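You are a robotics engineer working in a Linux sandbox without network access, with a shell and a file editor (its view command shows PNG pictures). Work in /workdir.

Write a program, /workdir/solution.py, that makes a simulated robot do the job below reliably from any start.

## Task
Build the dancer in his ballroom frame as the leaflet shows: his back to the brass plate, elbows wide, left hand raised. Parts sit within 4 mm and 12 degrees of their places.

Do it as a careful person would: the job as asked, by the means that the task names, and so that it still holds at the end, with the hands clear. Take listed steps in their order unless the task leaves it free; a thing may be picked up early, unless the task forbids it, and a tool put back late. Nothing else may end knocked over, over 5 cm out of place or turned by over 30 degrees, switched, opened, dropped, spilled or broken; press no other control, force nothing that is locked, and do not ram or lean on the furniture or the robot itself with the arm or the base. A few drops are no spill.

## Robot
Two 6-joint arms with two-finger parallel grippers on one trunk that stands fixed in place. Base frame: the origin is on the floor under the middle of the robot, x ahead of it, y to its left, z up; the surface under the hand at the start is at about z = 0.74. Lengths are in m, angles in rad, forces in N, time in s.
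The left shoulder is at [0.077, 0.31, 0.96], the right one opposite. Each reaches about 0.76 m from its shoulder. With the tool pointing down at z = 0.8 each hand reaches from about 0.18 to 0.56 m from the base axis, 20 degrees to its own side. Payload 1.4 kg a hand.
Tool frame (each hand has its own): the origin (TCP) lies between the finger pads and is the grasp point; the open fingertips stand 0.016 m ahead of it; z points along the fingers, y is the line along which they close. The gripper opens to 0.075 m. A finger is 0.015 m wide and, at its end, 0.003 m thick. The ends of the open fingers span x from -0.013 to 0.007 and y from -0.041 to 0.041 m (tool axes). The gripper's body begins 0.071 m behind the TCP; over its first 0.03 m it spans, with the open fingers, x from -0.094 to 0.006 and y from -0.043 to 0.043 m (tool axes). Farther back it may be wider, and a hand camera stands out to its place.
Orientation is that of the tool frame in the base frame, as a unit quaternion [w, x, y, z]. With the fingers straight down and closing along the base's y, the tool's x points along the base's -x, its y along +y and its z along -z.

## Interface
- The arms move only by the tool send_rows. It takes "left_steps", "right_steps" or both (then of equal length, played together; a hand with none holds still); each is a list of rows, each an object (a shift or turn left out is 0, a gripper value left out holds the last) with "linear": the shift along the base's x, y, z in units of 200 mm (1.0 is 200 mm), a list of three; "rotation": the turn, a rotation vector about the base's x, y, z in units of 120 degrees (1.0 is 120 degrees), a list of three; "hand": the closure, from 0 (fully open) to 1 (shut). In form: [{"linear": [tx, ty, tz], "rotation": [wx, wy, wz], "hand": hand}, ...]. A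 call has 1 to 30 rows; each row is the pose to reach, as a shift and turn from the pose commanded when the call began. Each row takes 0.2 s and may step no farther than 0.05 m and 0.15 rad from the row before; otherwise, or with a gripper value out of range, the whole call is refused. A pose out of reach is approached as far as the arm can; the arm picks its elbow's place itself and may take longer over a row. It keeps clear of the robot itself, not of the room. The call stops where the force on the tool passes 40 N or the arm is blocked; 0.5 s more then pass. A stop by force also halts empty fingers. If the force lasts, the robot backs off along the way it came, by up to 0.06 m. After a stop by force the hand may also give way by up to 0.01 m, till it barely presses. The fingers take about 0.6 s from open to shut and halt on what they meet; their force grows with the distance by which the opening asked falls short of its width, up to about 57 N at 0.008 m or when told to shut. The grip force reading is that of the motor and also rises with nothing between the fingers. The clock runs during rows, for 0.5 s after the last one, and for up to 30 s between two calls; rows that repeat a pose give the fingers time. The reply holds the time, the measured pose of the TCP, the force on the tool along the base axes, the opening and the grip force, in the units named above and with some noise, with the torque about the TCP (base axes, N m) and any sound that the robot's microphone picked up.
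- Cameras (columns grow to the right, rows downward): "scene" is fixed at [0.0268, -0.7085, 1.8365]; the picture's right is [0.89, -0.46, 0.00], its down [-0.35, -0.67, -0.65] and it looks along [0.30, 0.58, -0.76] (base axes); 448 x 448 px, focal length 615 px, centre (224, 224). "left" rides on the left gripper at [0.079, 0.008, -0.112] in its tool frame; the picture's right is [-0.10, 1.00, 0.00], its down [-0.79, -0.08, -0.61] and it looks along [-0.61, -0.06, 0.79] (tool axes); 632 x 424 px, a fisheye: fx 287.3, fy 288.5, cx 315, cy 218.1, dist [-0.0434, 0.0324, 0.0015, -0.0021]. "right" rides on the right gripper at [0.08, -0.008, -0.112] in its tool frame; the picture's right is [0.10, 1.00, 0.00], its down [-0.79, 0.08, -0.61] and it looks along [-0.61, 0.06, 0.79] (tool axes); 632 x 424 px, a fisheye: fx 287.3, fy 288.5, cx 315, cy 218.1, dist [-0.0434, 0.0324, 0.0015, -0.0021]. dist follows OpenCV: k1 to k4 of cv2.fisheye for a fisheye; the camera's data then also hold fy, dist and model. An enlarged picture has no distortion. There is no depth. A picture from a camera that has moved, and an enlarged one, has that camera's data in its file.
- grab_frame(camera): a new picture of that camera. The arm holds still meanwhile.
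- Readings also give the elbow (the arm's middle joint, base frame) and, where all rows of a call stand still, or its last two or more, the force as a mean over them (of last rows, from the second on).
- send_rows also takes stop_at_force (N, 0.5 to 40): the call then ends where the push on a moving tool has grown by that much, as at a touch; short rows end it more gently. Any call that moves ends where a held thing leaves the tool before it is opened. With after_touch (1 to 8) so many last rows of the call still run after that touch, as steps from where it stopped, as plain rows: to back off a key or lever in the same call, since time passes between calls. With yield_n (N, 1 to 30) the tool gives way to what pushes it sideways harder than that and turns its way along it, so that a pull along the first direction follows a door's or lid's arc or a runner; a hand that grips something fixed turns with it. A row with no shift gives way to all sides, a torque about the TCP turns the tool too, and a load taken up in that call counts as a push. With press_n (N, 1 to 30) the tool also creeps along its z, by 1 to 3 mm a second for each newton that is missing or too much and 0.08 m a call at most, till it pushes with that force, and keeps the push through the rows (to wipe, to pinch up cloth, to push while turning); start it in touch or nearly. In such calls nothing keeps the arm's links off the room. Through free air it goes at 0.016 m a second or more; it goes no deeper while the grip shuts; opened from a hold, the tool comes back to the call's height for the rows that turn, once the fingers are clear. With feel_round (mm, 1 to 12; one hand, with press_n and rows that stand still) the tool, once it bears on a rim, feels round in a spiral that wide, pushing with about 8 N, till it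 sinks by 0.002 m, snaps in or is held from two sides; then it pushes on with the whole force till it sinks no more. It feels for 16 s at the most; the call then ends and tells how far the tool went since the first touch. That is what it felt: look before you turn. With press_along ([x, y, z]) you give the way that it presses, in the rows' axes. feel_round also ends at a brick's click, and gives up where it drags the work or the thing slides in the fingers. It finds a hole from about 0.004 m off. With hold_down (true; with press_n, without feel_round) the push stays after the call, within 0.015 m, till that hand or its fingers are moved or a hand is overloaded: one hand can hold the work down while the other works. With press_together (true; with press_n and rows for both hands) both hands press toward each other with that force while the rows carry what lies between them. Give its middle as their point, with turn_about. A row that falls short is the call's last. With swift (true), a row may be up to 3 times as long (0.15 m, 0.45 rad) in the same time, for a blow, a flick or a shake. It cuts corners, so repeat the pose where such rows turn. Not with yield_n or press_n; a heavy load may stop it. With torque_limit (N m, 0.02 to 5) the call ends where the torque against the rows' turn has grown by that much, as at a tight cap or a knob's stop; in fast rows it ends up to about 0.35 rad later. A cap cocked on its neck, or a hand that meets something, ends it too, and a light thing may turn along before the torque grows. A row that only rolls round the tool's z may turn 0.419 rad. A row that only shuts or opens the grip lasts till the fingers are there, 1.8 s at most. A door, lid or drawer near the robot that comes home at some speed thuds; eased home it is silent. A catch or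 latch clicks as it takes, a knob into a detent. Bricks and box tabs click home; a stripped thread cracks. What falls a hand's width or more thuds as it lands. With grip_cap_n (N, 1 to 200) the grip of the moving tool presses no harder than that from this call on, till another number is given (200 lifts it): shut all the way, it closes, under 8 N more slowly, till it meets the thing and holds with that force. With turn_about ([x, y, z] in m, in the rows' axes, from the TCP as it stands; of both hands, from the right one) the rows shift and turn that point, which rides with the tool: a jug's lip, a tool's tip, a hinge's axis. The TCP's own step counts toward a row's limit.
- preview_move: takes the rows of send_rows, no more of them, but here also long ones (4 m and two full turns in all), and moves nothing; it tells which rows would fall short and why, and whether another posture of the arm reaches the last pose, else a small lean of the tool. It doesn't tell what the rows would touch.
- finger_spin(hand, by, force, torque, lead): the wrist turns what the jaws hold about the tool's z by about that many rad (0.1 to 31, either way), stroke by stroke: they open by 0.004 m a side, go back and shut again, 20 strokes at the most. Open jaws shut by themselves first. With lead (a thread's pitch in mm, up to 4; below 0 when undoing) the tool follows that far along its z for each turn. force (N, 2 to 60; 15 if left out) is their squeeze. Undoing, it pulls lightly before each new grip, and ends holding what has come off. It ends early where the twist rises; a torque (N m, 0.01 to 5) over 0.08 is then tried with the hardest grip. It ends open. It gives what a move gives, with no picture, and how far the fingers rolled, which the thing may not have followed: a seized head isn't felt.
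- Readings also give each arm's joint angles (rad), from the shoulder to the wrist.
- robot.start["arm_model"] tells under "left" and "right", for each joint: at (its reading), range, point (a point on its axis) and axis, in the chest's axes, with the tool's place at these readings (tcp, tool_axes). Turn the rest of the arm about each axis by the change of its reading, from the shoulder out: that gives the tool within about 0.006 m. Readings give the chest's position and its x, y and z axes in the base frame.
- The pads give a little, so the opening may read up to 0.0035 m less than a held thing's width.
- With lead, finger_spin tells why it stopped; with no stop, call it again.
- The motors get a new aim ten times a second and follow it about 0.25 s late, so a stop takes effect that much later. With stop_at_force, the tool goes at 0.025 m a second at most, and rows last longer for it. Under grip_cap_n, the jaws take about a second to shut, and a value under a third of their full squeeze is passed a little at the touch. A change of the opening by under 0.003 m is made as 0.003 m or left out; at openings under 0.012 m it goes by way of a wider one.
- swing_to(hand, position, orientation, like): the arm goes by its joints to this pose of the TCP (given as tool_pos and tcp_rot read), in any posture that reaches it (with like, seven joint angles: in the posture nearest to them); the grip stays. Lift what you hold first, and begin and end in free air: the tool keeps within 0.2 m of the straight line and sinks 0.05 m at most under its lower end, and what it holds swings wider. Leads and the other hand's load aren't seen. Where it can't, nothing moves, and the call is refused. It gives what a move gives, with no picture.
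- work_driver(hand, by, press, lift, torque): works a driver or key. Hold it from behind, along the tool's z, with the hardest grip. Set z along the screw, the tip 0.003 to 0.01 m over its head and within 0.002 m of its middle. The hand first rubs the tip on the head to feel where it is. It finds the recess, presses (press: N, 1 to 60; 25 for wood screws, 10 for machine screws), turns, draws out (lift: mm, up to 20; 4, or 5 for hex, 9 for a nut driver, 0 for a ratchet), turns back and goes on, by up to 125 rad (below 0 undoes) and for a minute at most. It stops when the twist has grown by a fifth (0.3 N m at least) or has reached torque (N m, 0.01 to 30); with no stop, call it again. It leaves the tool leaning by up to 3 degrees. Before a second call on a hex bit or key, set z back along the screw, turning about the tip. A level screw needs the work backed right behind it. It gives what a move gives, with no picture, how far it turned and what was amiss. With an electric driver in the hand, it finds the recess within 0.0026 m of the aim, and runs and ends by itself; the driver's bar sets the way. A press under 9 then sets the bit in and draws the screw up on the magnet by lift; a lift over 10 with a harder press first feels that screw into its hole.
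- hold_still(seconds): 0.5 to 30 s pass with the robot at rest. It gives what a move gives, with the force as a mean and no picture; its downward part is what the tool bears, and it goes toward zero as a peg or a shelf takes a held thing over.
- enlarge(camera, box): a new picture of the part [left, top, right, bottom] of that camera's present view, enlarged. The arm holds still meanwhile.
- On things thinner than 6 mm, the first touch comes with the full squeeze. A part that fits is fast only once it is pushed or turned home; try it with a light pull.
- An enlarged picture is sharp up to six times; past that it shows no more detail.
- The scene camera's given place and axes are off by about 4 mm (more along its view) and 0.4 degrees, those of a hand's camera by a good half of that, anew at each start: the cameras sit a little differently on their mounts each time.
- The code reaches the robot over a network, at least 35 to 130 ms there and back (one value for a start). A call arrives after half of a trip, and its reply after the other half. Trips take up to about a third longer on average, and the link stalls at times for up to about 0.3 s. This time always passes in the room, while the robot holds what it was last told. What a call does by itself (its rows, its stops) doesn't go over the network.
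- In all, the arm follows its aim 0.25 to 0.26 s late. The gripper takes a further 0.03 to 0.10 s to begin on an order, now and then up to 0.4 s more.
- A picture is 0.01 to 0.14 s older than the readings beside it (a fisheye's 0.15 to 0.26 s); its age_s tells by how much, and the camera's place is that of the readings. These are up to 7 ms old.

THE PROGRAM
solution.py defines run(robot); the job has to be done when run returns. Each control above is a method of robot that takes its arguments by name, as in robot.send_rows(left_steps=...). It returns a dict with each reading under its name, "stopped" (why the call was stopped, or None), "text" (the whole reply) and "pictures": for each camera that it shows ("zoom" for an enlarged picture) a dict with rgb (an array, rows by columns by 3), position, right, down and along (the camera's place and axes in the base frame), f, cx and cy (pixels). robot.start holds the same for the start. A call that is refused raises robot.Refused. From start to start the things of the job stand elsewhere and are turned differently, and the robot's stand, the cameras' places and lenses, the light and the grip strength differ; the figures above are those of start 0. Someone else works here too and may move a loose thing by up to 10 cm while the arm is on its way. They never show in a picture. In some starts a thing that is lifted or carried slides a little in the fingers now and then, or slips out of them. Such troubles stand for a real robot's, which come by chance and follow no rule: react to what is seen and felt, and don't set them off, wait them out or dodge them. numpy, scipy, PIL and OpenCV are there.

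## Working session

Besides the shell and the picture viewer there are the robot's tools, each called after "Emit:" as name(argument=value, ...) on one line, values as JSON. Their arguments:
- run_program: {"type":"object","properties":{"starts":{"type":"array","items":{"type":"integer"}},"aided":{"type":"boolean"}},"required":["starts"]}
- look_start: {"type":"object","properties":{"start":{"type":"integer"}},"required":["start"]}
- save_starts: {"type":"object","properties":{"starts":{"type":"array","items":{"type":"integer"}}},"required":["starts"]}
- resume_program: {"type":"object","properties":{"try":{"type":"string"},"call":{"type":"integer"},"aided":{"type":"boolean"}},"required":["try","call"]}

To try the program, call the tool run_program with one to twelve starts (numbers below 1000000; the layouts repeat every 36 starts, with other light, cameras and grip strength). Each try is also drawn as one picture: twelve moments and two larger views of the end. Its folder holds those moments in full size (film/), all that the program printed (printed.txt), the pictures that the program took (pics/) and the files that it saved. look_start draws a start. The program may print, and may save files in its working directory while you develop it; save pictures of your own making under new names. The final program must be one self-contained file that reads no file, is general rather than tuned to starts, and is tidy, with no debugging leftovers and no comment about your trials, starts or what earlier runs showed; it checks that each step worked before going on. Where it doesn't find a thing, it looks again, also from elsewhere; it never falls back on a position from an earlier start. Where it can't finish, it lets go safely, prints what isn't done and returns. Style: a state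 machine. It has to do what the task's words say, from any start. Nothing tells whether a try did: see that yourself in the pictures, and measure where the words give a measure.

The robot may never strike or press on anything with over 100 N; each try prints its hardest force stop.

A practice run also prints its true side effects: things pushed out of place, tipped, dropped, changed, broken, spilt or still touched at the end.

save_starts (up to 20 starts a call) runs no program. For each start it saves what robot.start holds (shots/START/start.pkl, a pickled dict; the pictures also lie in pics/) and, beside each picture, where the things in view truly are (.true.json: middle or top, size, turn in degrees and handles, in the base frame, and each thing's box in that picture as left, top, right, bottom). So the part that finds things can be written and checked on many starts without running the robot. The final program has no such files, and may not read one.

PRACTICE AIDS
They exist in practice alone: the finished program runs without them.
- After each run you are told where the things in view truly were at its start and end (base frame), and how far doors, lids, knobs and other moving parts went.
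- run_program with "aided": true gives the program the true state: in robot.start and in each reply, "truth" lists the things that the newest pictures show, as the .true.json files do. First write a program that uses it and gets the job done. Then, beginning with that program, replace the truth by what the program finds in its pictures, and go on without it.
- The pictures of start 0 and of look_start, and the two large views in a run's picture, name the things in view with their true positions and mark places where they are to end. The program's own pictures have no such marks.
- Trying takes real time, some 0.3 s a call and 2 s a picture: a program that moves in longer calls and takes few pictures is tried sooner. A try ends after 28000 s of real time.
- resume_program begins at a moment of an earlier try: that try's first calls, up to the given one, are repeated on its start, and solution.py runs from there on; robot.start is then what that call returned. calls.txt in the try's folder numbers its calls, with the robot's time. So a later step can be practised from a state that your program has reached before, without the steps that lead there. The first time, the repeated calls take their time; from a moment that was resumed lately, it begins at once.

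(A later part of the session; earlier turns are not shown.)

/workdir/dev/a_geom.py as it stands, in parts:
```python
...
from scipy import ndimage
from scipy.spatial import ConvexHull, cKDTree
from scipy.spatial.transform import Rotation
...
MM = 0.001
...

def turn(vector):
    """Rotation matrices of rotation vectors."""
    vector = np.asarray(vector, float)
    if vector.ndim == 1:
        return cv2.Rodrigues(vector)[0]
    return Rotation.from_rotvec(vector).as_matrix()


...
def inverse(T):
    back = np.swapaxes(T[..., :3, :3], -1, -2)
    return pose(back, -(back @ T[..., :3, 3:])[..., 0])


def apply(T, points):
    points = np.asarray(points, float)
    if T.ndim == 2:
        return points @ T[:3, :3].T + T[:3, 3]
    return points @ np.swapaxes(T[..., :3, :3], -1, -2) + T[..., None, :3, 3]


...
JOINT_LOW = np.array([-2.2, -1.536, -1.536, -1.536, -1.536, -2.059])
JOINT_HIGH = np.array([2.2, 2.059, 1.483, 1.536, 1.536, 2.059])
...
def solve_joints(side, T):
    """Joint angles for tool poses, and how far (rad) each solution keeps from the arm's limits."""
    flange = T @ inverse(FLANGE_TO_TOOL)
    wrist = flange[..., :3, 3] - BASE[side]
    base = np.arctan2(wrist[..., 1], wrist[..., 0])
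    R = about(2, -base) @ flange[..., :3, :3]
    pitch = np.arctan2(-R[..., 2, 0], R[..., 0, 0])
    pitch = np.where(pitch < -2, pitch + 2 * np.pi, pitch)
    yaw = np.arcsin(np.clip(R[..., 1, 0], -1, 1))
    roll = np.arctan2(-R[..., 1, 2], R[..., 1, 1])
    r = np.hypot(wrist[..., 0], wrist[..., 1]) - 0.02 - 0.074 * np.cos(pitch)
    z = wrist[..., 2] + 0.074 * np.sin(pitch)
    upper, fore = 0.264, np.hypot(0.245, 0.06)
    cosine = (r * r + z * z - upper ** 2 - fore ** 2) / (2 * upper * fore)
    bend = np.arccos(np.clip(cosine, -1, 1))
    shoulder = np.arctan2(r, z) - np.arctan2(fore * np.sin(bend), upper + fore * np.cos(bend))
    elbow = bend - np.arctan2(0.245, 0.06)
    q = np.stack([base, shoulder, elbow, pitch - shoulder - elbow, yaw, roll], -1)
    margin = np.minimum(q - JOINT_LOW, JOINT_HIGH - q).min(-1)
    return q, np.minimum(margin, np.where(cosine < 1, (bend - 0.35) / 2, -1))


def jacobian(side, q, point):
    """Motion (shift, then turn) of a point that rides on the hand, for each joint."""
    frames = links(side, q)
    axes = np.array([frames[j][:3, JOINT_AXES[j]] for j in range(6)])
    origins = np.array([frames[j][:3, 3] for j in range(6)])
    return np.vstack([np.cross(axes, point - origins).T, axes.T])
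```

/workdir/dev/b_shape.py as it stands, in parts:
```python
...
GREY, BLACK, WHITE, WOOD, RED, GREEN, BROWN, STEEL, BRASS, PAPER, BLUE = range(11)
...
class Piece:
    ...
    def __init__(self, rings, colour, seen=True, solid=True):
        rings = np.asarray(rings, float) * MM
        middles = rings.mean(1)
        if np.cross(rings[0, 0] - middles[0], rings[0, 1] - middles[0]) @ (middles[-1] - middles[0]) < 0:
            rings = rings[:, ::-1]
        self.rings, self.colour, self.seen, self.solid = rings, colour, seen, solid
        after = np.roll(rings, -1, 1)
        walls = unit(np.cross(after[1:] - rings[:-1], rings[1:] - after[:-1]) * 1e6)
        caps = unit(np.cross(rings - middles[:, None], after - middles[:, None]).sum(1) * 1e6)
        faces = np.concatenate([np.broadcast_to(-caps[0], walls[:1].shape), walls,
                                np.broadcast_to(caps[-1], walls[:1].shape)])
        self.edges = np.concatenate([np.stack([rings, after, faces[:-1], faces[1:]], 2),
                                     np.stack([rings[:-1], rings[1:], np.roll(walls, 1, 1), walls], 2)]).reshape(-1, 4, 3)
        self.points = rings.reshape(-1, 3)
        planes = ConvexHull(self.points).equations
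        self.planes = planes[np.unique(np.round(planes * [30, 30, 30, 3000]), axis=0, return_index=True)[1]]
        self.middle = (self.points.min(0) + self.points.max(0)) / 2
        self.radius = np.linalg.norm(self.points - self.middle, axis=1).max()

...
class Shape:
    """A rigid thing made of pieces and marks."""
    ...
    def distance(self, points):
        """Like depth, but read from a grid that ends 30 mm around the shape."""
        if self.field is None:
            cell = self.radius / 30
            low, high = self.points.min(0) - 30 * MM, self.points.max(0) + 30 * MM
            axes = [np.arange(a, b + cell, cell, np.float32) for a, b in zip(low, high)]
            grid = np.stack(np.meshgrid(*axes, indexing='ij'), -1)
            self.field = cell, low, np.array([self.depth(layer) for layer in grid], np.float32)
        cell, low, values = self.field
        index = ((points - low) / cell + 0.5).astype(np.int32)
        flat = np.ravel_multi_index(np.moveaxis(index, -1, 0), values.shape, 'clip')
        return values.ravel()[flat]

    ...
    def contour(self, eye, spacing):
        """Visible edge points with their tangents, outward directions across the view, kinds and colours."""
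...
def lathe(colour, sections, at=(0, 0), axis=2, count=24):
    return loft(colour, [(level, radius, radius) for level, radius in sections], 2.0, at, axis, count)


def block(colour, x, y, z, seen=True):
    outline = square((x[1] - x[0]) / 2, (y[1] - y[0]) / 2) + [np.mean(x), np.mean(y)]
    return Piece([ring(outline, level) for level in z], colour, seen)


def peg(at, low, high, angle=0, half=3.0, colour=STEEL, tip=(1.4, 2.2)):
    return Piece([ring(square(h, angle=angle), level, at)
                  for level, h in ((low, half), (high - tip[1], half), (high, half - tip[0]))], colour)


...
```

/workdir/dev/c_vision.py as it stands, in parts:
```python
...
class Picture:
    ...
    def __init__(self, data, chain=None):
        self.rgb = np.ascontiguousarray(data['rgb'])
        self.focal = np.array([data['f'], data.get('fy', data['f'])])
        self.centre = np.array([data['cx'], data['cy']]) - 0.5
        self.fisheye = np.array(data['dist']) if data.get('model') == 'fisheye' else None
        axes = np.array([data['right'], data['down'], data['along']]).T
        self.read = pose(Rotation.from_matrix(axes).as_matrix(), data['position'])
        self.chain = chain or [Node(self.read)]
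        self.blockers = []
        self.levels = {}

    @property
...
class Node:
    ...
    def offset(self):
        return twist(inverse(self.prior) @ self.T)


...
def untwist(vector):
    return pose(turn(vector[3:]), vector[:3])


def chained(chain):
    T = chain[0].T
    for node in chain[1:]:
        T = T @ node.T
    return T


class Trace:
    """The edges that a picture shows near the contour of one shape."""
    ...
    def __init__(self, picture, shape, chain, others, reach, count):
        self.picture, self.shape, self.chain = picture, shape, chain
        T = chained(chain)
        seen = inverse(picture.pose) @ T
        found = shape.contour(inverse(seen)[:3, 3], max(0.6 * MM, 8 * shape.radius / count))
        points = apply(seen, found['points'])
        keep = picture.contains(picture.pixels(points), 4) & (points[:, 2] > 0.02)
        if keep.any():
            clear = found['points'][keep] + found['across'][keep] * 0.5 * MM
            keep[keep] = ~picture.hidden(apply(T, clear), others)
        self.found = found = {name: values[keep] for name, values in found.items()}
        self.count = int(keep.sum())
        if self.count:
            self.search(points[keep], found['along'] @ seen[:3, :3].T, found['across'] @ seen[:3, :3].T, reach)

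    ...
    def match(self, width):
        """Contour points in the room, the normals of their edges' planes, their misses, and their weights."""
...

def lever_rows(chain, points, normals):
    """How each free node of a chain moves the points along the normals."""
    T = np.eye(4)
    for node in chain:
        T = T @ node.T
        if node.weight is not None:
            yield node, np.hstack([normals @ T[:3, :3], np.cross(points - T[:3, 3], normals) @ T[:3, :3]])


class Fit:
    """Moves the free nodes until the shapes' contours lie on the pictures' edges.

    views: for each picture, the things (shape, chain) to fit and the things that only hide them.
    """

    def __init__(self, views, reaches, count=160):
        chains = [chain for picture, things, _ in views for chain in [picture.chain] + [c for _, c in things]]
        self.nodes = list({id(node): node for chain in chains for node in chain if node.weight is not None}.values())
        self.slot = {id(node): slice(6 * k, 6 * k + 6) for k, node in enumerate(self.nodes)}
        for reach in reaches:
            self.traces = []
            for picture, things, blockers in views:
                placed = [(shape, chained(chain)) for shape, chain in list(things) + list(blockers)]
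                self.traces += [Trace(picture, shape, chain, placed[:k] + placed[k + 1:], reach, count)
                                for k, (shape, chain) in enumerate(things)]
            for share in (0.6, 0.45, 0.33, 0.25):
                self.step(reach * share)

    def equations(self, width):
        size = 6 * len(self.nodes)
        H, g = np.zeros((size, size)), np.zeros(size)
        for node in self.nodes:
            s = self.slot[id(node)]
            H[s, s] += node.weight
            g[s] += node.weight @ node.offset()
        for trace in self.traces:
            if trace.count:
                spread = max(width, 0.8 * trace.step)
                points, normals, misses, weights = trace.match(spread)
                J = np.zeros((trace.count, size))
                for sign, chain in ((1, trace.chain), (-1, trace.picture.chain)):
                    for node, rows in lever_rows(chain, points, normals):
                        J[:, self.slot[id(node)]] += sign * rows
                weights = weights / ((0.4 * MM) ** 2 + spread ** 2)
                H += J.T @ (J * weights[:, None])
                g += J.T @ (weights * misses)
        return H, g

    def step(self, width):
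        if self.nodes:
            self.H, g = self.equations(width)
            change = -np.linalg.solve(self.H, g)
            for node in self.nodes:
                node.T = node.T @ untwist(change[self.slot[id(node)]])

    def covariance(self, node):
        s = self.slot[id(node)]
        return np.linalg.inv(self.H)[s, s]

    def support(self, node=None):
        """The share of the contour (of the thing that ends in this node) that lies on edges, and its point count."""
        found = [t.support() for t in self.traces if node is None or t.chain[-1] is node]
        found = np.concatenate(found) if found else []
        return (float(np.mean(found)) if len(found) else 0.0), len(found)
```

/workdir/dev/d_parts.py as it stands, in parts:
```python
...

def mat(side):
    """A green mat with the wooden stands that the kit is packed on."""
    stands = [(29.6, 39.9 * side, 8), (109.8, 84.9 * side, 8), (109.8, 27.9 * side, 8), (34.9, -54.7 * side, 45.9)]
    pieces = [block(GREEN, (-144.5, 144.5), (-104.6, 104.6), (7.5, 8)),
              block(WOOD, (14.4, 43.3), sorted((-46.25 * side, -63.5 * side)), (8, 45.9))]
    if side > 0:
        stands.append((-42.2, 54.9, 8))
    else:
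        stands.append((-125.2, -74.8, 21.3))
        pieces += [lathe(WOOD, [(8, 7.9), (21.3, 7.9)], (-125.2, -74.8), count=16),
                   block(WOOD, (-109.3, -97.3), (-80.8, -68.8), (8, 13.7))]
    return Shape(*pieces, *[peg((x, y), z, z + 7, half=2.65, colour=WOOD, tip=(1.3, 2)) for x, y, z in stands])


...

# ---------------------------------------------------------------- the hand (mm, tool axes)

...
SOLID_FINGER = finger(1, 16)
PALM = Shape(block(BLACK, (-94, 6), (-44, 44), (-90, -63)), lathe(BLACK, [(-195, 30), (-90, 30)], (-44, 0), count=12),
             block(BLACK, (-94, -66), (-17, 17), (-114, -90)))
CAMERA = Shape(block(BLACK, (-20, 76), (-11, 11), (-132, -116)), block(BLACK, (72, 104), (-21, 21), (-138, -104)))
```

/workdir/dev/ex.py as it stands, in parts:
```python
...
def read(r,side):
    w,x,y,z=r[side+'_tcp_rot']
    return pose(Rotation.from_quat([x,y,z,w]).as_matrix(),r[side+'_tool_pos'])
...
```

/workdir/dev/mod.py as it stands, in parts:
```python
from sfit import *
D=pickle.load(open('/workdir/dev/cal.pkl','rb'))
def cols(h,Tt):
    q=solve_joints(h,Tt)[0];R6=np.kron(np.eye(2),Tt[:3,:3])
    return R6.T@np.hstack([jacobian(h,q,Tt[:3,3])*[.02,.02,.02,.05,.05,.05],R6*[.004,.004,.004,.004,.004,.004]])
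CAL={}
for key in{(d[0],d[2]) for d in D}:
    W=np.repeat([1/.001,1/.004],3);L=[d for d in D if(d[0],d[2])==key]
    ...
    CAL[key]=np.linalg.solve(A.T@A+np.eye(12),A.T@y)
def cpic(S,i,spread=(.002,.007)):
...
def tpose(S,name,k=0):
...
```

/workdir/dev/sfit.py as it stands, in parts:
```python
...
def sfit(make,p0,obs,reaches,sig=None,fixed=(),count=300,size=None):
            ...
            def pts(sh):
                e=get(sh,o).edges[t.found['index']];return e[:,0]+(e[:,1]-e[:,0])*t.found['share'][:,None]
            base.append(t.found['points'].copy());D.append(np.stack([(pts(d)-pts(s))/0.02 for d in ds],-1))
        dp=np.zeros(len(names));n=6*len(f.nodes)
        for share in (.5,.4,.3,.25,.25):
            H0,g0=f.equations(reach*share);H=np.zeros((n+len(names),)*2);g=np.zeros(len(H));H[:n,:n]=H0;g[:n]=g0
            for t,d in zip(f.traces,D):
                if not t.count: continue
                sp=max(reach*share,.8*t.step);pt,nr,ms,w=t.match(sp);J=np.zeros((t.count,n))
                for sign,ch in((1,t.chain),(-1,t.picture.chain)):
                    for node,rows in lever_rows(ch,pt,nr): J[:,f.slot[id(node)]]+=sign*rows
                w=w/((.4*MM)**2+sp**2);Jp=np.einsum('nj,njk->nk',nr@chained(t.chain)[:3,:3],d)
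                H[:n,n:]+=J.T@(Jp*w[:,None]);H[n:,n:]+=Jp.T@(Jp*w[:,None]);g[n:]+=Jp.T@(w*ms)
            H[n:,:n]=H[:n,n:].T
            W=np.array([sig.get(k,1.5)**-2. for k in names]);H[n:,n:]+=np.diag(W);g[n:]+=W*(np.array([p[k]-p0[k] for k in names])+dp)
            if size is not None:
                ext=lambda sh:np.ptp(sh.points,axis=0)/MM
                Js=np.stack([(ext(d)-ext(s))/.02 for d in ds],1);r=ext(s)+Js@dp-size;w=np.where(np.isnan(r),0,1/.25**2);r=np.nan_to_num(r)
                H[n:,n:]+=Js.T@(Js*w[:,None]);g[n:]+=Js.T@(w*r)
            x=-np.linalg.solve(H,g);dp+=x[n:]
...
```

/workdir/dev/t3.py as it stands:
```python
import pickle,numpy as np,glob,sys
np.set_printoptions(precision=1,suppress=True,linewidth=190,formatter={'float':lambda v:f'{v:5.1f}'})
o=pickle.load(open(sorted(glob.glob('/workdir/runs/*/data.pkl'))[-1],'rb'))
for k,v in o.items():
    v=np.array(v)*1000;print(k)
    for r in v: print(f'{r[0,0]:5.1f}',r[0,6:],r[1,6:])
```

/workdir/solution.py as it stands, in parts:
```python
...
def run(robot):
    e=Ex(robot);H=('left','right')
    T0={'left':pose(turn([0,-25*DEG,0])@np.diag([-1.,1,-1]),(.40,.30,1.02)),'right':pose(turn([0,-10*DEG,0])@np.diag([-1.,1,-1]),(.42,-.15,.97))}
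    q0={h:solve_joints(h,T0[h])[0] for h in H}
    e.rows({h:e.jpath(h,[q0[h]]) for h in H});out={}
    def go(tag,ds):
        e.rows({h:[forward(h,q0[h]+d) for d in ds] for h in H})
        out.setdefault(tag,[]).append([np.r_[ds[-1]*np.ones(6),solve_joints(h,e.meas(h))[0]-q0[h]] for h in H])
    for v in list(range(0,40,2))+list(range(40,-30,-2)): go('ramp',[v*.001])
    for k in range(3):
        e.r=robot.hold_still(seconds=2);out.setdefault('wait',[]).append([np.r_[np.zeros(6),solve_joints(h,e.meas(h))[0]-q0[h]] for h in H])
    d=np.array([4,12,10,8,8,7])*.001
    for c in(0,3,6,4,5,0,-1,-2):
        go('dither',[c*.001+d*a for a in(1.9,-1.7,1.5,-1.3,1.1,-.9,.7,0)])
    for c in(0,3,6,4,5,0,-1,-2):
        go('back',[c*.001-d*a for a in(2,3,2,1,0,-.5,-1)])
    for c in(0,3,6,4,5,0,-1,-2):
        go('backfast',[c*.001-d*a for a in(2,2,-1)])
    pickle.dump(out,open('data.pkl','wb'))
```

```bash
cd /workdir; sed -i "s/^    d=np.array(\[4,12/    go('wait',[0.]);d=np.array([4,12/" solution.py
```

```text
(no output)
```

Emit:
run_program(starts=[0])

```text
start 0: the program ran to its end; ended at 99 s after 84 calls; force stops 0; side effects: none; picture: runs/009_start0/film.png
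truly, at the start (base frame, m): figure plinth middle [0.384, 0.175, 0.822], turned -106.0 degrees; toy shoe middle [0.278, 0.451, 0.753], turned -116.0 degrees; toy shoe middle [0.339, 0.007, 0.755], turned -5.0 degrees; pelvis block middle [0.54, 0.38, 0.785], turned -90.0 degrees; chest block middle [0.54, -0.025, 0.795], turned -90.0 degrees; waist ring middle [0.368, 0.556, 0.751], turned 71.0 degrees; waist ring middle [0.277, -0.161, 0.751], turned -46.0 degrees; left scapula middle [0.44, 0.348, 0.754], turned -11.0 degrees; right scapula middle [0.457, -0.018, 0.775], turned -90.0 degrees; upper arm middle [0.388, 0.392, 0.757], turned 90.0 degrees; upper arm middle [0.388, -0.027, 0.757], turned -90.0 degrees; raised forearm middle [0.459, 0.464, 0.777], turned -169.0 degrees; level forearm middle [0.352, -0.214, 0.749], turned -6.0 degrees; raised hand middle [0.459, 0.541, 0.766], turned 88.0 degrees; level hand middle [0.422, -0.187, 0.758], turned 45.0 degrees; neck ring middle [0.377, 0.463, 0.753], turned -58.0 degrees
truly, at the end (base frame, m): figure plinth middle [0.384, 0.175, 0.822], turned -106.0 degrees; toy shoe middle [0.278, 0.451, 0.753], turned -116.0 degrees; toy shoe middle [0.339, 0.007, 0.755], turned -5.0 degrees; pelvis block middle [0.54, 0.38, 0.785], turned -90.0 degrees; chest block middle [0.54, -0.025, 0.795], turned -90.0 degrees; waist ring middle [0.368, 0.556, 0.751], turned 71.0 degrees; waist ring middle [0.277, -0.161, 0.751], turned -46.0 degrees; left scapula middle [0.44, 0.348, 0.754], turned -11.0 degrees; right scapula middle [0.457, -0.018, 0.775], turned -90.0 degrees; upper arm middle [0.388, 0.392, 0.757], turned 90.0 degrees; upper arm middle [0.388, -0.027, 0.757], turned -90.0 degrees; raised forearm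 middle [0.459, 0.464, 0.777], turned -169.0 degrees; level forearm middle [0.352, -0.214, 0.749], turned -6.0 degrees; raised hand middle [0.459, 0.541, 0.766], turned 88.0 degrees; level hand middle [0.422, -0.187, 0.758], turned 45.0 degrees; neck ring middle [0.377, 0.463, 0.753], turned -58.0 degrees
```

```bash
cd /workdir; python3 dev/t3.py
```

```text
ramp
  0.0 [ -2.1   8.8  10.3  14.6   3.5   4.8] [  5.1 -12.5  13.1   7.2   8.6   6.0]
  2.0 [  0.4   6.9  11.3   5.3   1.0   4.7] [  5.3 -10.5  13.3   4.7   4.1   5.9]
  4.0 [  1.6   7.3  10.9   5.3   2.9   4.2] [  8.2  -9.7  12.9   1.6   4.9   6.7]
  6.0 [  3.6   8.5   9.2   5.8   2.5   4.1] [  7.2  -0.5   9.4   6.7   5.1   6.0]
  8.0 [  3.4   8.4   9.7   5.3   4.1   6.3] [  9.2  -3.6  14.7   2.7   4.2   6.0]
 10.0 [  5.4   7.3  12.0   8.1   4.1   4.3] [  9.8  -1.9  12.3   5.4   4.9   6.7]
 12.0 [  8.4   6.9  12.8   7.6   6.9   7.8] [ 10.1  -1.1  11.6   6.4   7.4   7.2]
 14.0 [  8.2   8.4  11.9  11.3   8.5   9.9] [ 12.7   7.2  10.0  12.4   7.9  10.2]
 16.0 [ 10.7   9.5  10.4  13.7   9.9  10.7] [ 12.8   5.3  16.4   9.1  10.5  10.5]
 18.0 [ 16.0   9.3  12.2  13.9  12.2  14.4] [ 13.8   7.2  17.0   9.6  13.8  11.7]
 20.0 [ 16.5   9.4  14.2  13.7  17.9  16.0] [ 16.9  10.5  15.4  16.3  14.6  15.2]
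 22.0 [ 22.3  12.8  15.8  14.9  15.8  21.3] [ 19.7   9.4  20.3  14.5  15.0  18.0]
 24.0 [ 23.7  14.1  17.7  17.6  17.3  23.1] [ 20.7  14.0  20.9  20.3  19.5  19.6]
 26.0 [ 25.1  17.0  18.6  21.8  21.0  25.0] [ 22.4  14.6  20.4  21.1  17.5  21.1]
 28.0 [ 25.1  18.8  20.0  23.0  21.0  25.0] [ 24.0  21.2  21.5  27.2  21.0  23.2]
 30.0 [ 26.1  20.4  30.1  25.2  25.0  26.6] [ 25.2  22.6  19.9  28.4  23.6  22.6]
 32.0 [ 32.3  24.7  29.8  31.2  23.4  30.3] [ 28.0  28.8  19.8  36.1  27.0  25.8]
 34.0 [ 30.4  27.3  32.2  34.0  28.3  29.2] [ 29.1  28.4  25.1  33.2  27.7  26.9]
 36.0 [ 32.8  28.7  32.1  34.6  29.5  31.8] [ 30.6  30.4  25.8  36.0  30.0  28.7]
 38.0 [ 35.9  29.5  35.1  34.9  30.6  35.0] [ 32.2  29.0  35.6  33.1  32.2  30.4]
 40.0 [ 34.4  33.8  35.0  36.5  37.2  34.6] [ 36.4  29.3  35.5  35.0  32.8  34.6]
 38.0 [ 35.8  34.9  34.3  38.1  34.8  35.5] [ 35.6  31.6  36.2  38.2  33.4  33.9]
 36.0 [ 32.5  35.6  32.7  39.0  35.6  34.4] [ 34.8  31.5  35.9  38.6  33.4  35.2]
 34.0 [ 31.2  35.6  32.4  39.4  36.0  33.2] [ 34.1  31.9  34.9  39.1  33.5  32.5]
 32.0 [ 32.4  34.6  33.3  37.6  33.6  33.9] [ 33.5  30.8  35.5  33.3  33.0  31.8]
 30.0 [ 32.5  34.3  33.4  35.9  31.5  33.7] [ 31.3  31.2  34.5  34.7  31.1  33.5]
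 28.0 [ 29.4  33.9  32.5  35.1  34.1  33.1] [ 30.6  31.7  33.8  34.9  31.2  32.8]
 26.0 [ 29.0  33.6  29.4  34.7  32.5  30.4] [ 30.3  31.9  33.7  33.8  28.6  32.4]
 24.0 [ 26.9  34.7  27.2  29.6  32.7  30.5] [ 27.0  32.7  29.2  32.8  29.0  29.0]
 22.0 [ 24.4  32.9  28.1  28.7  29.8  25.5] [ 24.4  31.1  31.2  28.7  27.6  28.4]
 20.0 [ 23.4  34.5  26.0  29.3  27.9  26.3] [ 23.5  30.0  31.5  24.0  25.3  27.2]
 18.0 [ 20.6  31.9  26.2  25.5  28.7  23.7] [ 21.9  29.7  30.4  21.6  23.8  25.5]
 16.0 [ 18.5  25.6  26.6  21.7  27.2  21.5] [ 21.8  28.7  24.8  21.6  18.9  25.0]
 14.0 [ 18.4  27.1  21.6  23.0  19.4  20.0] [ 20.5  27.5  22.8  20.3  19.4  21.7]
 12.0 [ 14.7  26.4  16.5  21.0  18.6  16.2] [ 18.0  27.9  13.2  21.9  16.5  18.9]
 10.0 [ 11.7  25.9  10.7  19.1  21.6  13.8] [ 17.9  26.7  13.0  19.5  15.1  16.6]
  8.0 [ 10.0  22.7  11.3  15.6  17.8  13.5] [ 15.6  28.1   7.1  21.0  11.9  14.1]
  6.0 [  8.7  16.5   9.5   7.5  14.2  11.6] [ 13.5  26.1   5.2  21.1  10.6  11.8]
  4.0 [  6.4  14.9   8.1   4.3  11.6   6.8] [  9.6  19.1   7.9  14.4  11.0   7.6]
  2.0 [  1.0  15.2   6.3   4.0  13.7   1.8] [  6.8  21.1   5.2  13.9   8.7   4.6]
  0.0 [  1.6  14.9   3.4   5.2   9.6   1.6] [  6.4  17.4  -3.9   9.9   1.9   5.3]
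 -2.0 [ -0.1  14.8   1.9   4.9   8.7  -2.4] [  3.8  18.3  -6.5   8.8   3.4   2.7]
 -4.0 [ -2.1  10.0   2.4   2.9   2.8  -1.5] [  1.1  11.8  -6.6   5.2   2.0  -0.4]
 -6.0 [ -2.9  10.1  -3.1   4.0   1.2  -2.6] [ -0.1  10.2  -8.0   0.5  -0.8  -2.1]
 -8.0 [ -5.6   5.2  -3.4  -2.9   0.4  -5.5] [ -3.0   8.5  -8.2   0.4  -1.1  -5.1]
-10.0 [-10.5   5.2  -4.9  -3.4   2.5  -9.9] [ -7.2   7.2  -7.6  -1.4  -5.6  -9.7]
-12.0 [-10.2   4.5 -10.6  -3.3  -1.5 -10.5] [ -7.2   6.1  -8.7  -2.2  -8.9 -10.1]
-14.0 [-11.1   0.4 -12.5  -7.6  -7.3 -10.7] [-11.8   0.2 -11.1  -7.1  -8.5 -17.2]
-16.0 [-13.7   1.2 -13.8  -7.2  -6.1 -13.0] [-11.1  -1.1 -12.7  -8.9 -13.0 -13.1]
-18.0 [-16.3  -7.8 -14.2 -16.3  -8.6 -16.4] [-11.9  -2.8 -11.0 -12.8 -14.0 -16.2]
-20.0 [-17.4  -8.1 -14.3 -16.0 -12.4 -16.3] [-13.8  -1.6 -18.3 -11.3 -13.2 -18.1]
-22.0 [-20.7  -7.5 -18.8 -16.5 -12.3 -21.7] [-16.0  -5.5 -22.6 -13.3 -14.9 -16.8]
-24.0 [-20.5  -8.0 -20.2 -18.7 -20.6 -21.5] [-19.2 -11.9 -21.0 -21.6 -14.7 -20.6]
-26.0 [-21.2 -11.5 -20.4 -21.3 -20.1 -22.1] [-22.7 -12.3 -24.6 -22.2 -13.7 -22.2]
-28.0 [-28.2 -13.4 -21.6 -22.2 -19.1 -26.9] [-23.7 -12.9 -27.4 -25.1 -19.7 -26.0]
wait
  0.0 [-27.1 -11.6 -25.4 -20.2 -22.1 -24.4] [-24.0 -14.3 -26.5 -26.5 -20.3 -26.5]
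  0.0 [-26.8 -11.2 -25.8 -20.2 -22.2 -24.1] [-24.0 -14.2 -27.0 -26.1 -20.3 -26.5]
  0.0 [-27.1 -13.0 -24.1 -22.6 -22.0 -24.4] [-24.6 -14.0 -28.1 -25.3 -20.2 -27.1]
  0.0 [ -6.6  -7.5 -12.3 -12.0  -5.3  -5.8] [ -4.8  -8.8 -13.2  -3.8  -5.0  -4.1]
dither
  0.0 [ -1.4   4.2   3.5  -0.7   2.5  -0.9] [ -1.3   1.5  -0.6   1.2   0.7   2.8]
  3.0 [  3.1   1.1   6.0   8.1   4.2   6.0] [  1.9   3.8   8.6   2.0   2.9   6.6]
  6.0 [  4.9   9.1   5.4  10.9   5.5   8.0] [  3.5   3.4   4.6  13.1   7.5   8.7]
  4.0 [  4.3   8.7   1.5  11.3   6.5   3.6] [  3.5   8.7  -2.2  11.6   4.4   4.4]
  5.0 [  7.8   7.2   7.4  10.8   4.7   8.8] [  1.5   8.4   8.3   6.8   6.8   4.8]
  0.0 [  1.7   4.1  -0.4   7.3   3.2   2.3] [ -0.1   7.6  -2.4   4.0  -0.3  -3.9]
 -1.0 [  0.1  -2.3   3.1  -2.0   0.8  -3.8] [ -0.6   8.2 -10.6   7.0  -0.2  -0.5]
 -2.0 [ -1.8   0.1   3.1  -0.1   1.6  -5.6] [ -0.1   4.0  -6.0   3.6  -3.4  -2.4]
back
  4.0 [ -1.0   1.6   6.3  -0.8   3.2  -4.4] [  0.6   1.9   8.6   5.5   4.1   1.5]
  7.0 [  4.4   2.3   5.2   5.8   4.0   5.3] [  3.2  11.2  -9.2  11.7   4.7   6.0]
 10.0 [  3.1   9.5   5.0  10.9  11.3   1.4] [  8.3   9.7   5.7   9.5   8.7   7.7]
  8.0 [  3.3   8.1   5.0   6.0   2.6   3.8] [  4.0   6.3   6.6   6.3   6.9   5.1]
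  9.0 [  5.1   6.2  10.4   8.8   7.8   6.7] [  6.7   7.9   4.6   9.5   5.3   9.8]
  4.0 [  1.5  -0.3   0.7   2.7   1.7  -0.1] [ -0.5   3.0   3.0   2.2   7.8  -1.7]
  3.0 [ -3.4   5.1   1.0   2.9   2.9  -0.7] [ -0.6  -2.8   9.0  -3.4  -0.8  -2.6]
  2.0 [ -0.6   4.2   0.8   2.1   0.3  -0.6] [ -0.0  -3.7   3.5  -2.4  -3.2  -0.4]
backfast
  4.0 [  4.4  -5.1   5.9  -0.0  -0.3   6.3] [  1.5  -3.0  -2.7   4.2  -0.9   1.4]
  7.0 [  7.8   5.7   8.7   4.7   4.3  10.7] [  1.0   4.1  -6.3  11.4   5.1   7.7]
 10.0 [  7.0   3.3   6.8  13.4  10.5  11.3] [  3.3   2.2  11.3   5.3  13.3   4.8]
  8.0 [  4.6   1.7   1.7  15.7   9.1   0.4] [  5.0   3.4  11.6   2.4   6.0   6.0]
  9.0 [  4.9   1.9   8.0   5.3  12.1   5.4] [  4.1   1.2  14.2   1.4   7.6  11.2]
  4.0 [  0.5  -4.7   0.9   6.9   5.6   1.8] [ -0.4  -5.6  16.3  -5.6   4.1   2.1]
  3.0 [  1.5   3.8  -9.1   8.4   1.7  -0.1] [ -1.6   0.3  -4.0   1.3   1.5  -1.6]
  2.0 [  2.7  -3.1  -5.5   3.5   0.3   4.9] [ -3.0  -4.3  -0.8   4.6   2.0   3.2]
```

```bash
cd /workdir/dev; python3 - <<'E'
s=open('c_vision.py').read()
a=s.index('def lever_rows');
s=s[:a]+'''class Fit:
    """Moves the free nodes until the shapes' contours lie on the pictures' edges.

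    views: for each picture, the things (shape, chain) to fit and the things that only hide them.
    tied: further free nodes, and the inverse of their joint covariance.
    """

    def __init__(self, views, reaches, count=160, tied=((), np.zeros((0, 0)))):
        chains = [chain for picture, things, _ in views for chain in [picture.chain] + [c for _, c in things]]
        own = {id(node): node for chain in chains for node in chain if node.weight is not None}
        self.nodes = list(tied[0]) + list(own.values())
        self.slot = {id(node): slice(6 * k, 6 * k + 6) for k, node in enumerate(self.nodes)}
        self.H = self.weight = block_diag(tied[1], *[node.weight for node in own.values()])
        for reach in reaches:
            self.traces = []
            for picture, things, blockers in views:
                placed = [(shape, chained(chain)) for shape, chain in list(things) + list(blockers)]
                self.traces += [Trace(picture, shape, chain, placed[:k] + placed[k + 1:], reach, count)
                                for k, (shape, chain) in enumerate(things)]
            for share in (0.6, 0.45, 0.33, 0.25) if self.nodes else ():
                self.step(reach * share)

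    def offsets(self):
        return np.concatenate([node.offset() for node in self.nodes])

    def levers(self, trace, points, normals):
        """How each free node moves a trace's points along the normals, as seen from its camera."""
        rows = np.zeros((len(points), len(self.weight)))
        for sign, chain in ((1, trace.chain), (-1, trace.picture.chain)):
            T = np.eye(4)
            for node in chain:
                T = T @ node.T
                if id(node) in self.slot:
                    shift, arm = normals @ T[:3, :3], (points - T[:3, 3]) @ T[:3, :3]
                    rows[:, self.slot[id(node)]] += sign * np.hstack([shift, cross(arm, shift)])
        return rows

    def equations(self, width):
        H, g = self.weight.copy(), self.weight @ self.offsets()
        for trace in self.traces:
            if trace.count:
                spread = max(width, 0.8 * trace.step)
                points, normals, misses, weights = trace.match(spread)
                rows = self.levers(trace, points, normals)
                weights = weights / ((0.4 * MM) ** 2 + spread ** 2)
                H += rows.T @ (rows * weights[:, None])
                g += rows.T @ (weights * misses)
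        return H, g

    def step(self, width):
        self.H, g = self.equations(width)
        change = -np.linalg.solve(self.H, g)
        for node in self.nodes:
            node.T = node.T @ untwist(change[self.slot[id(node)]])

    def covariance(self, node):
        s = self.slot[id(node)]
        return np.linalg.inv(self.H)[s, s]

    def support(self, node=None):
        """The share of the contour (of the thing that ends in this node) that lies on edges, and its point count."""
        found = [t.support() for t in self.traces if node is None or t.chain[-1] is node]
        found = np.concatenate(found) if found else []
        return (float(np.mean(found)) if len(found) else 0.0), len(found)
'''
s=s.replace('''        found = shape.contour(inverse(seen)[:3, 3], max(0.6 * MM, 8 * shape.radius / count))
''','''        extent = min(shape.radius, np.linalg.norm(apply(seen, shape.middle)) * picture.half_angle)
        found = shape.contour(inverse(seen)[:3, 3], max(0.6 * MM, 8 * extent / count))
''')
s=s.replace('''        self.blockers = []
        self.levels = {}
''','''        self.half_angle = self.rgb.shape[1] / 2 / self.focal[0]
        self.blockers = []
        self.levels = {}
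''')
s=s.replace('np.cross','cross')
open('c_vision.py','w').write(s)
s=open('a_geom.py').read()
s=s.replace('from scipy.spatial import ConvexHull','from scipy.linalg import block_diag\nfrom scipy.sparse.csgraph import dijkstra\nfrom scipy.spatial import ConvexHull')
s=s.replace('np.cross','cross').replace('''def turn(vector):''','''def cross(a, b):
    a, b = np.asarray(a), np.asarray(b)
    return a[..., [1, 2, 0]] * b[..., [2, 0, 1]] - a[..., [2, 0, 1]] * b[..., [1, 2, 0]]


def turn(vector):''')
s=s.replace('''    margin = np.minimum(q - JOINT_LOW, JOINT_HIGH - q).min(-1)
    return q, np.minimum(margin, np.where(cosine < 1, (bend - 0.35) / 2, -1))
''','''    return q


def slack(q):
    """How far (rad) joint angles keep from the joints' limits and from a stretched elbow."""
    stretch = (q[..., 2] + np.arctan2(0.245, 0.06) - 0.3) / 2
    return np.minimum(np.minimum(q - JOINT_LOW, JOINT_HIGH - q).min(-1), stretch)
''').replace('''"""Joint angles for tool poses, and how far (rad) each solution keeps from the arm's limits."""''','''"""Joint angles for tool poses; the elbow is stretched where a pose is out of reach."""''')
open('a_geom.py','w').write(s)
s=open('b_shape.py').read().replace('np.cross','cross').replace("cell = self.radius / 30","cell = max(self.radius / 50, 1.3 * MM)")
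open('b_shape.py','w').write(s)
s=open('sfit.py').read()
s=s.replace('''J=np.zeros((t.count,n))
                for sign,ch in((1,t.chain),(-1,t.picture.chain)):
                    for node,rows in lever_rows(ch,pt,nr): J[:,f.slot[id(node)]]+=sign*rows
''','''J=f.levers(t,pt,nr)
''');open('sfit.py','w').write(s)
s=open('mod.py').read().replace("solve_joints(h,Tt)[0]","solve_joints(h,Tt)");open('mod.py','w').write(s)
s=open('d_parts.py').read()
a=s.index('def mat(side)');b=s.index('# ---------------------------------------------------------------- the hand')
s=s[:a]+'''def stands(side):
    """The wooden stands on a mat, on which the kit is packed."""
    pegs = [(29.6, 39.9 * side, 8), (109.8, 84.9 * side, 8), (109.8, 27.9 * side, 8), (34.9, -54.7 * side, 45.9)]
    pieces = [block(WOOD, (14.4, 43.3), sorted((-46.25 * side, -63.5 * side)), (8, 45.9))]
    if side > 0:
        pegs.append((-42.2, 54.9, 8))
    else:
        pegs.append((-125.2, -74.8, 21.3))
        pieces += [lathe(WOOD, [(8, 7.9), (21.3, 7.9)], (-125.2, -74.8), count=16),
                   block(WOOD, (-109.3, -97.3), (-80.8, -68.8), (8, 13.7))]
    return Shape(*pieces, *[peg((x, y), z, z + 7, half=2.65, colour=WOOD, tip=(1.3, 2)) for x, y, z in pegs])


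TABLE = 0.74
MAT_HALF, MAT_HEIGHT = np.array([144.5, 104.6]) * MM, 8 * MM
MAT = Shape(block(GREEN, (-144.5, 144.5), (-104.6, 104.6), (7.9, 8)))
STANDS = {'left': stands(1), 'right': stands(-1)}


'''+s[b:]
s=s[:s.index('PALM = ')]+'''PALM = Shape(block(BLACK, (-94, 6), (-44, 44), (-90, -63)), lathe(BLACK, [(-195, 30), (-90, 30)], (-44, 0), count=12),
             block(BLACK, (-94, -66), (-17, 17), (-114, -90)),
             block(BLACK, (-20, 76), (-11, 11), (-132, -116)), block(BLACK, (72, 104), (-21, 21), (-138, -104)))
RAILS = Shape(block(BLACK, (-94, 7), (-62, 62), (-92, -62)))
WIDEST = 0.075
'''
open('d_parts.py','w').write(s)
E
python3 - <<'E'
import pickle,json
st=pickle.load(open('/workdir/shots/3/start.pkl','rb'))
print({k:v for k,v in st['pictures']['left'].items() if k!='rgb'})
p=pickle.load(open('/workdir/runs/005_start0/data.pkl','rb'))['pics'][2];print({k:v for k,v in p.items() if k not in('rgb','read')});print(p['read']['right_tcp_rot'],p['read']['right_tool_pos'])
E
```

```text
{'position': array([0.2015, 0.4468, 1.0741]), 'right': array([0.0949, 0.9954, 0.0078]), 'down': array([ 0.7911, -0.0802,  0.6063]), 'along': array([ 0.6042, -0.0513, -0.7952]), 'f': 287.3, 'cx': 315.0, 'cy': 218.1, 'fy': 288.5, 'dist': array([-0.0434,  0.0324,  0.0015, -0.0021]), 'model': 'fisheye', 'age_s': 0.187}
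{'position': array([0.32  , 0.0016, 1.0159]), 'right': array([0.4758, 0.8791, 0.0274]), 'down': array([ 0.8231, -0.456 ,  0.3386]), 'along': array([ 0.3101, -0.1385, -0.9406]), 'f': 1398.0, 'cx': 282.2, 'cy': 753.8, 'age_s': 0.189, 'tag': 'toy shoe|180|86', 'cam': 'right'}
[-0.15, 0.288, 0.945, 0.045] [0.3578, -0.0139, 0.8845]
```

```bash
cd /workdir; ls; ls dev; wc -l dev/*.py
```

```text
dev
pics
runs
shots
solution.py
start0
__pycache__
a_geom.py
b_shape.py
c_vision.py
cal.pkl
d_parts.py
ex.py
fp.py
kin0.py
m_arm.py
m_body.py
m_chest.py
m_grip.py
m_pelvis.py
m_rest.py
m_rest2.py
m_scap.py
m_shoe.py
mod.py
sfit.py
sheet.py
show.py
t1.py
t2.py
t3.py
tab.py
viz.py
  153 dev/a_geom.py
  218 dev/b_shape.py
  260 dev/c_vision.py
  117 dev/d_parts.py
   77 dev/ex.py
   35 dev/fp.py
   33 dev/kin0.py
   26 dev/m_arm.py
   15 dev/m_body.py
   19 dev/m_chest.py
   29 dev/m_grip.py
   13 dev/m_pelvis.py
   30 dev/m_rest.py
   19 dev/m_rest2.py
   16 dev/m_scap.py
    8 dev/m_shoe.py
   17 dev/mod.py
   51 dev/sfit.py
   11 dev/sheet.py
    5 dev/show.py
   11 dev/t1.py
   21 dev/t2.py
    6 dev/t3.py
   15 dev/tab.py
   36 dev/viz.py
 1241 total
```

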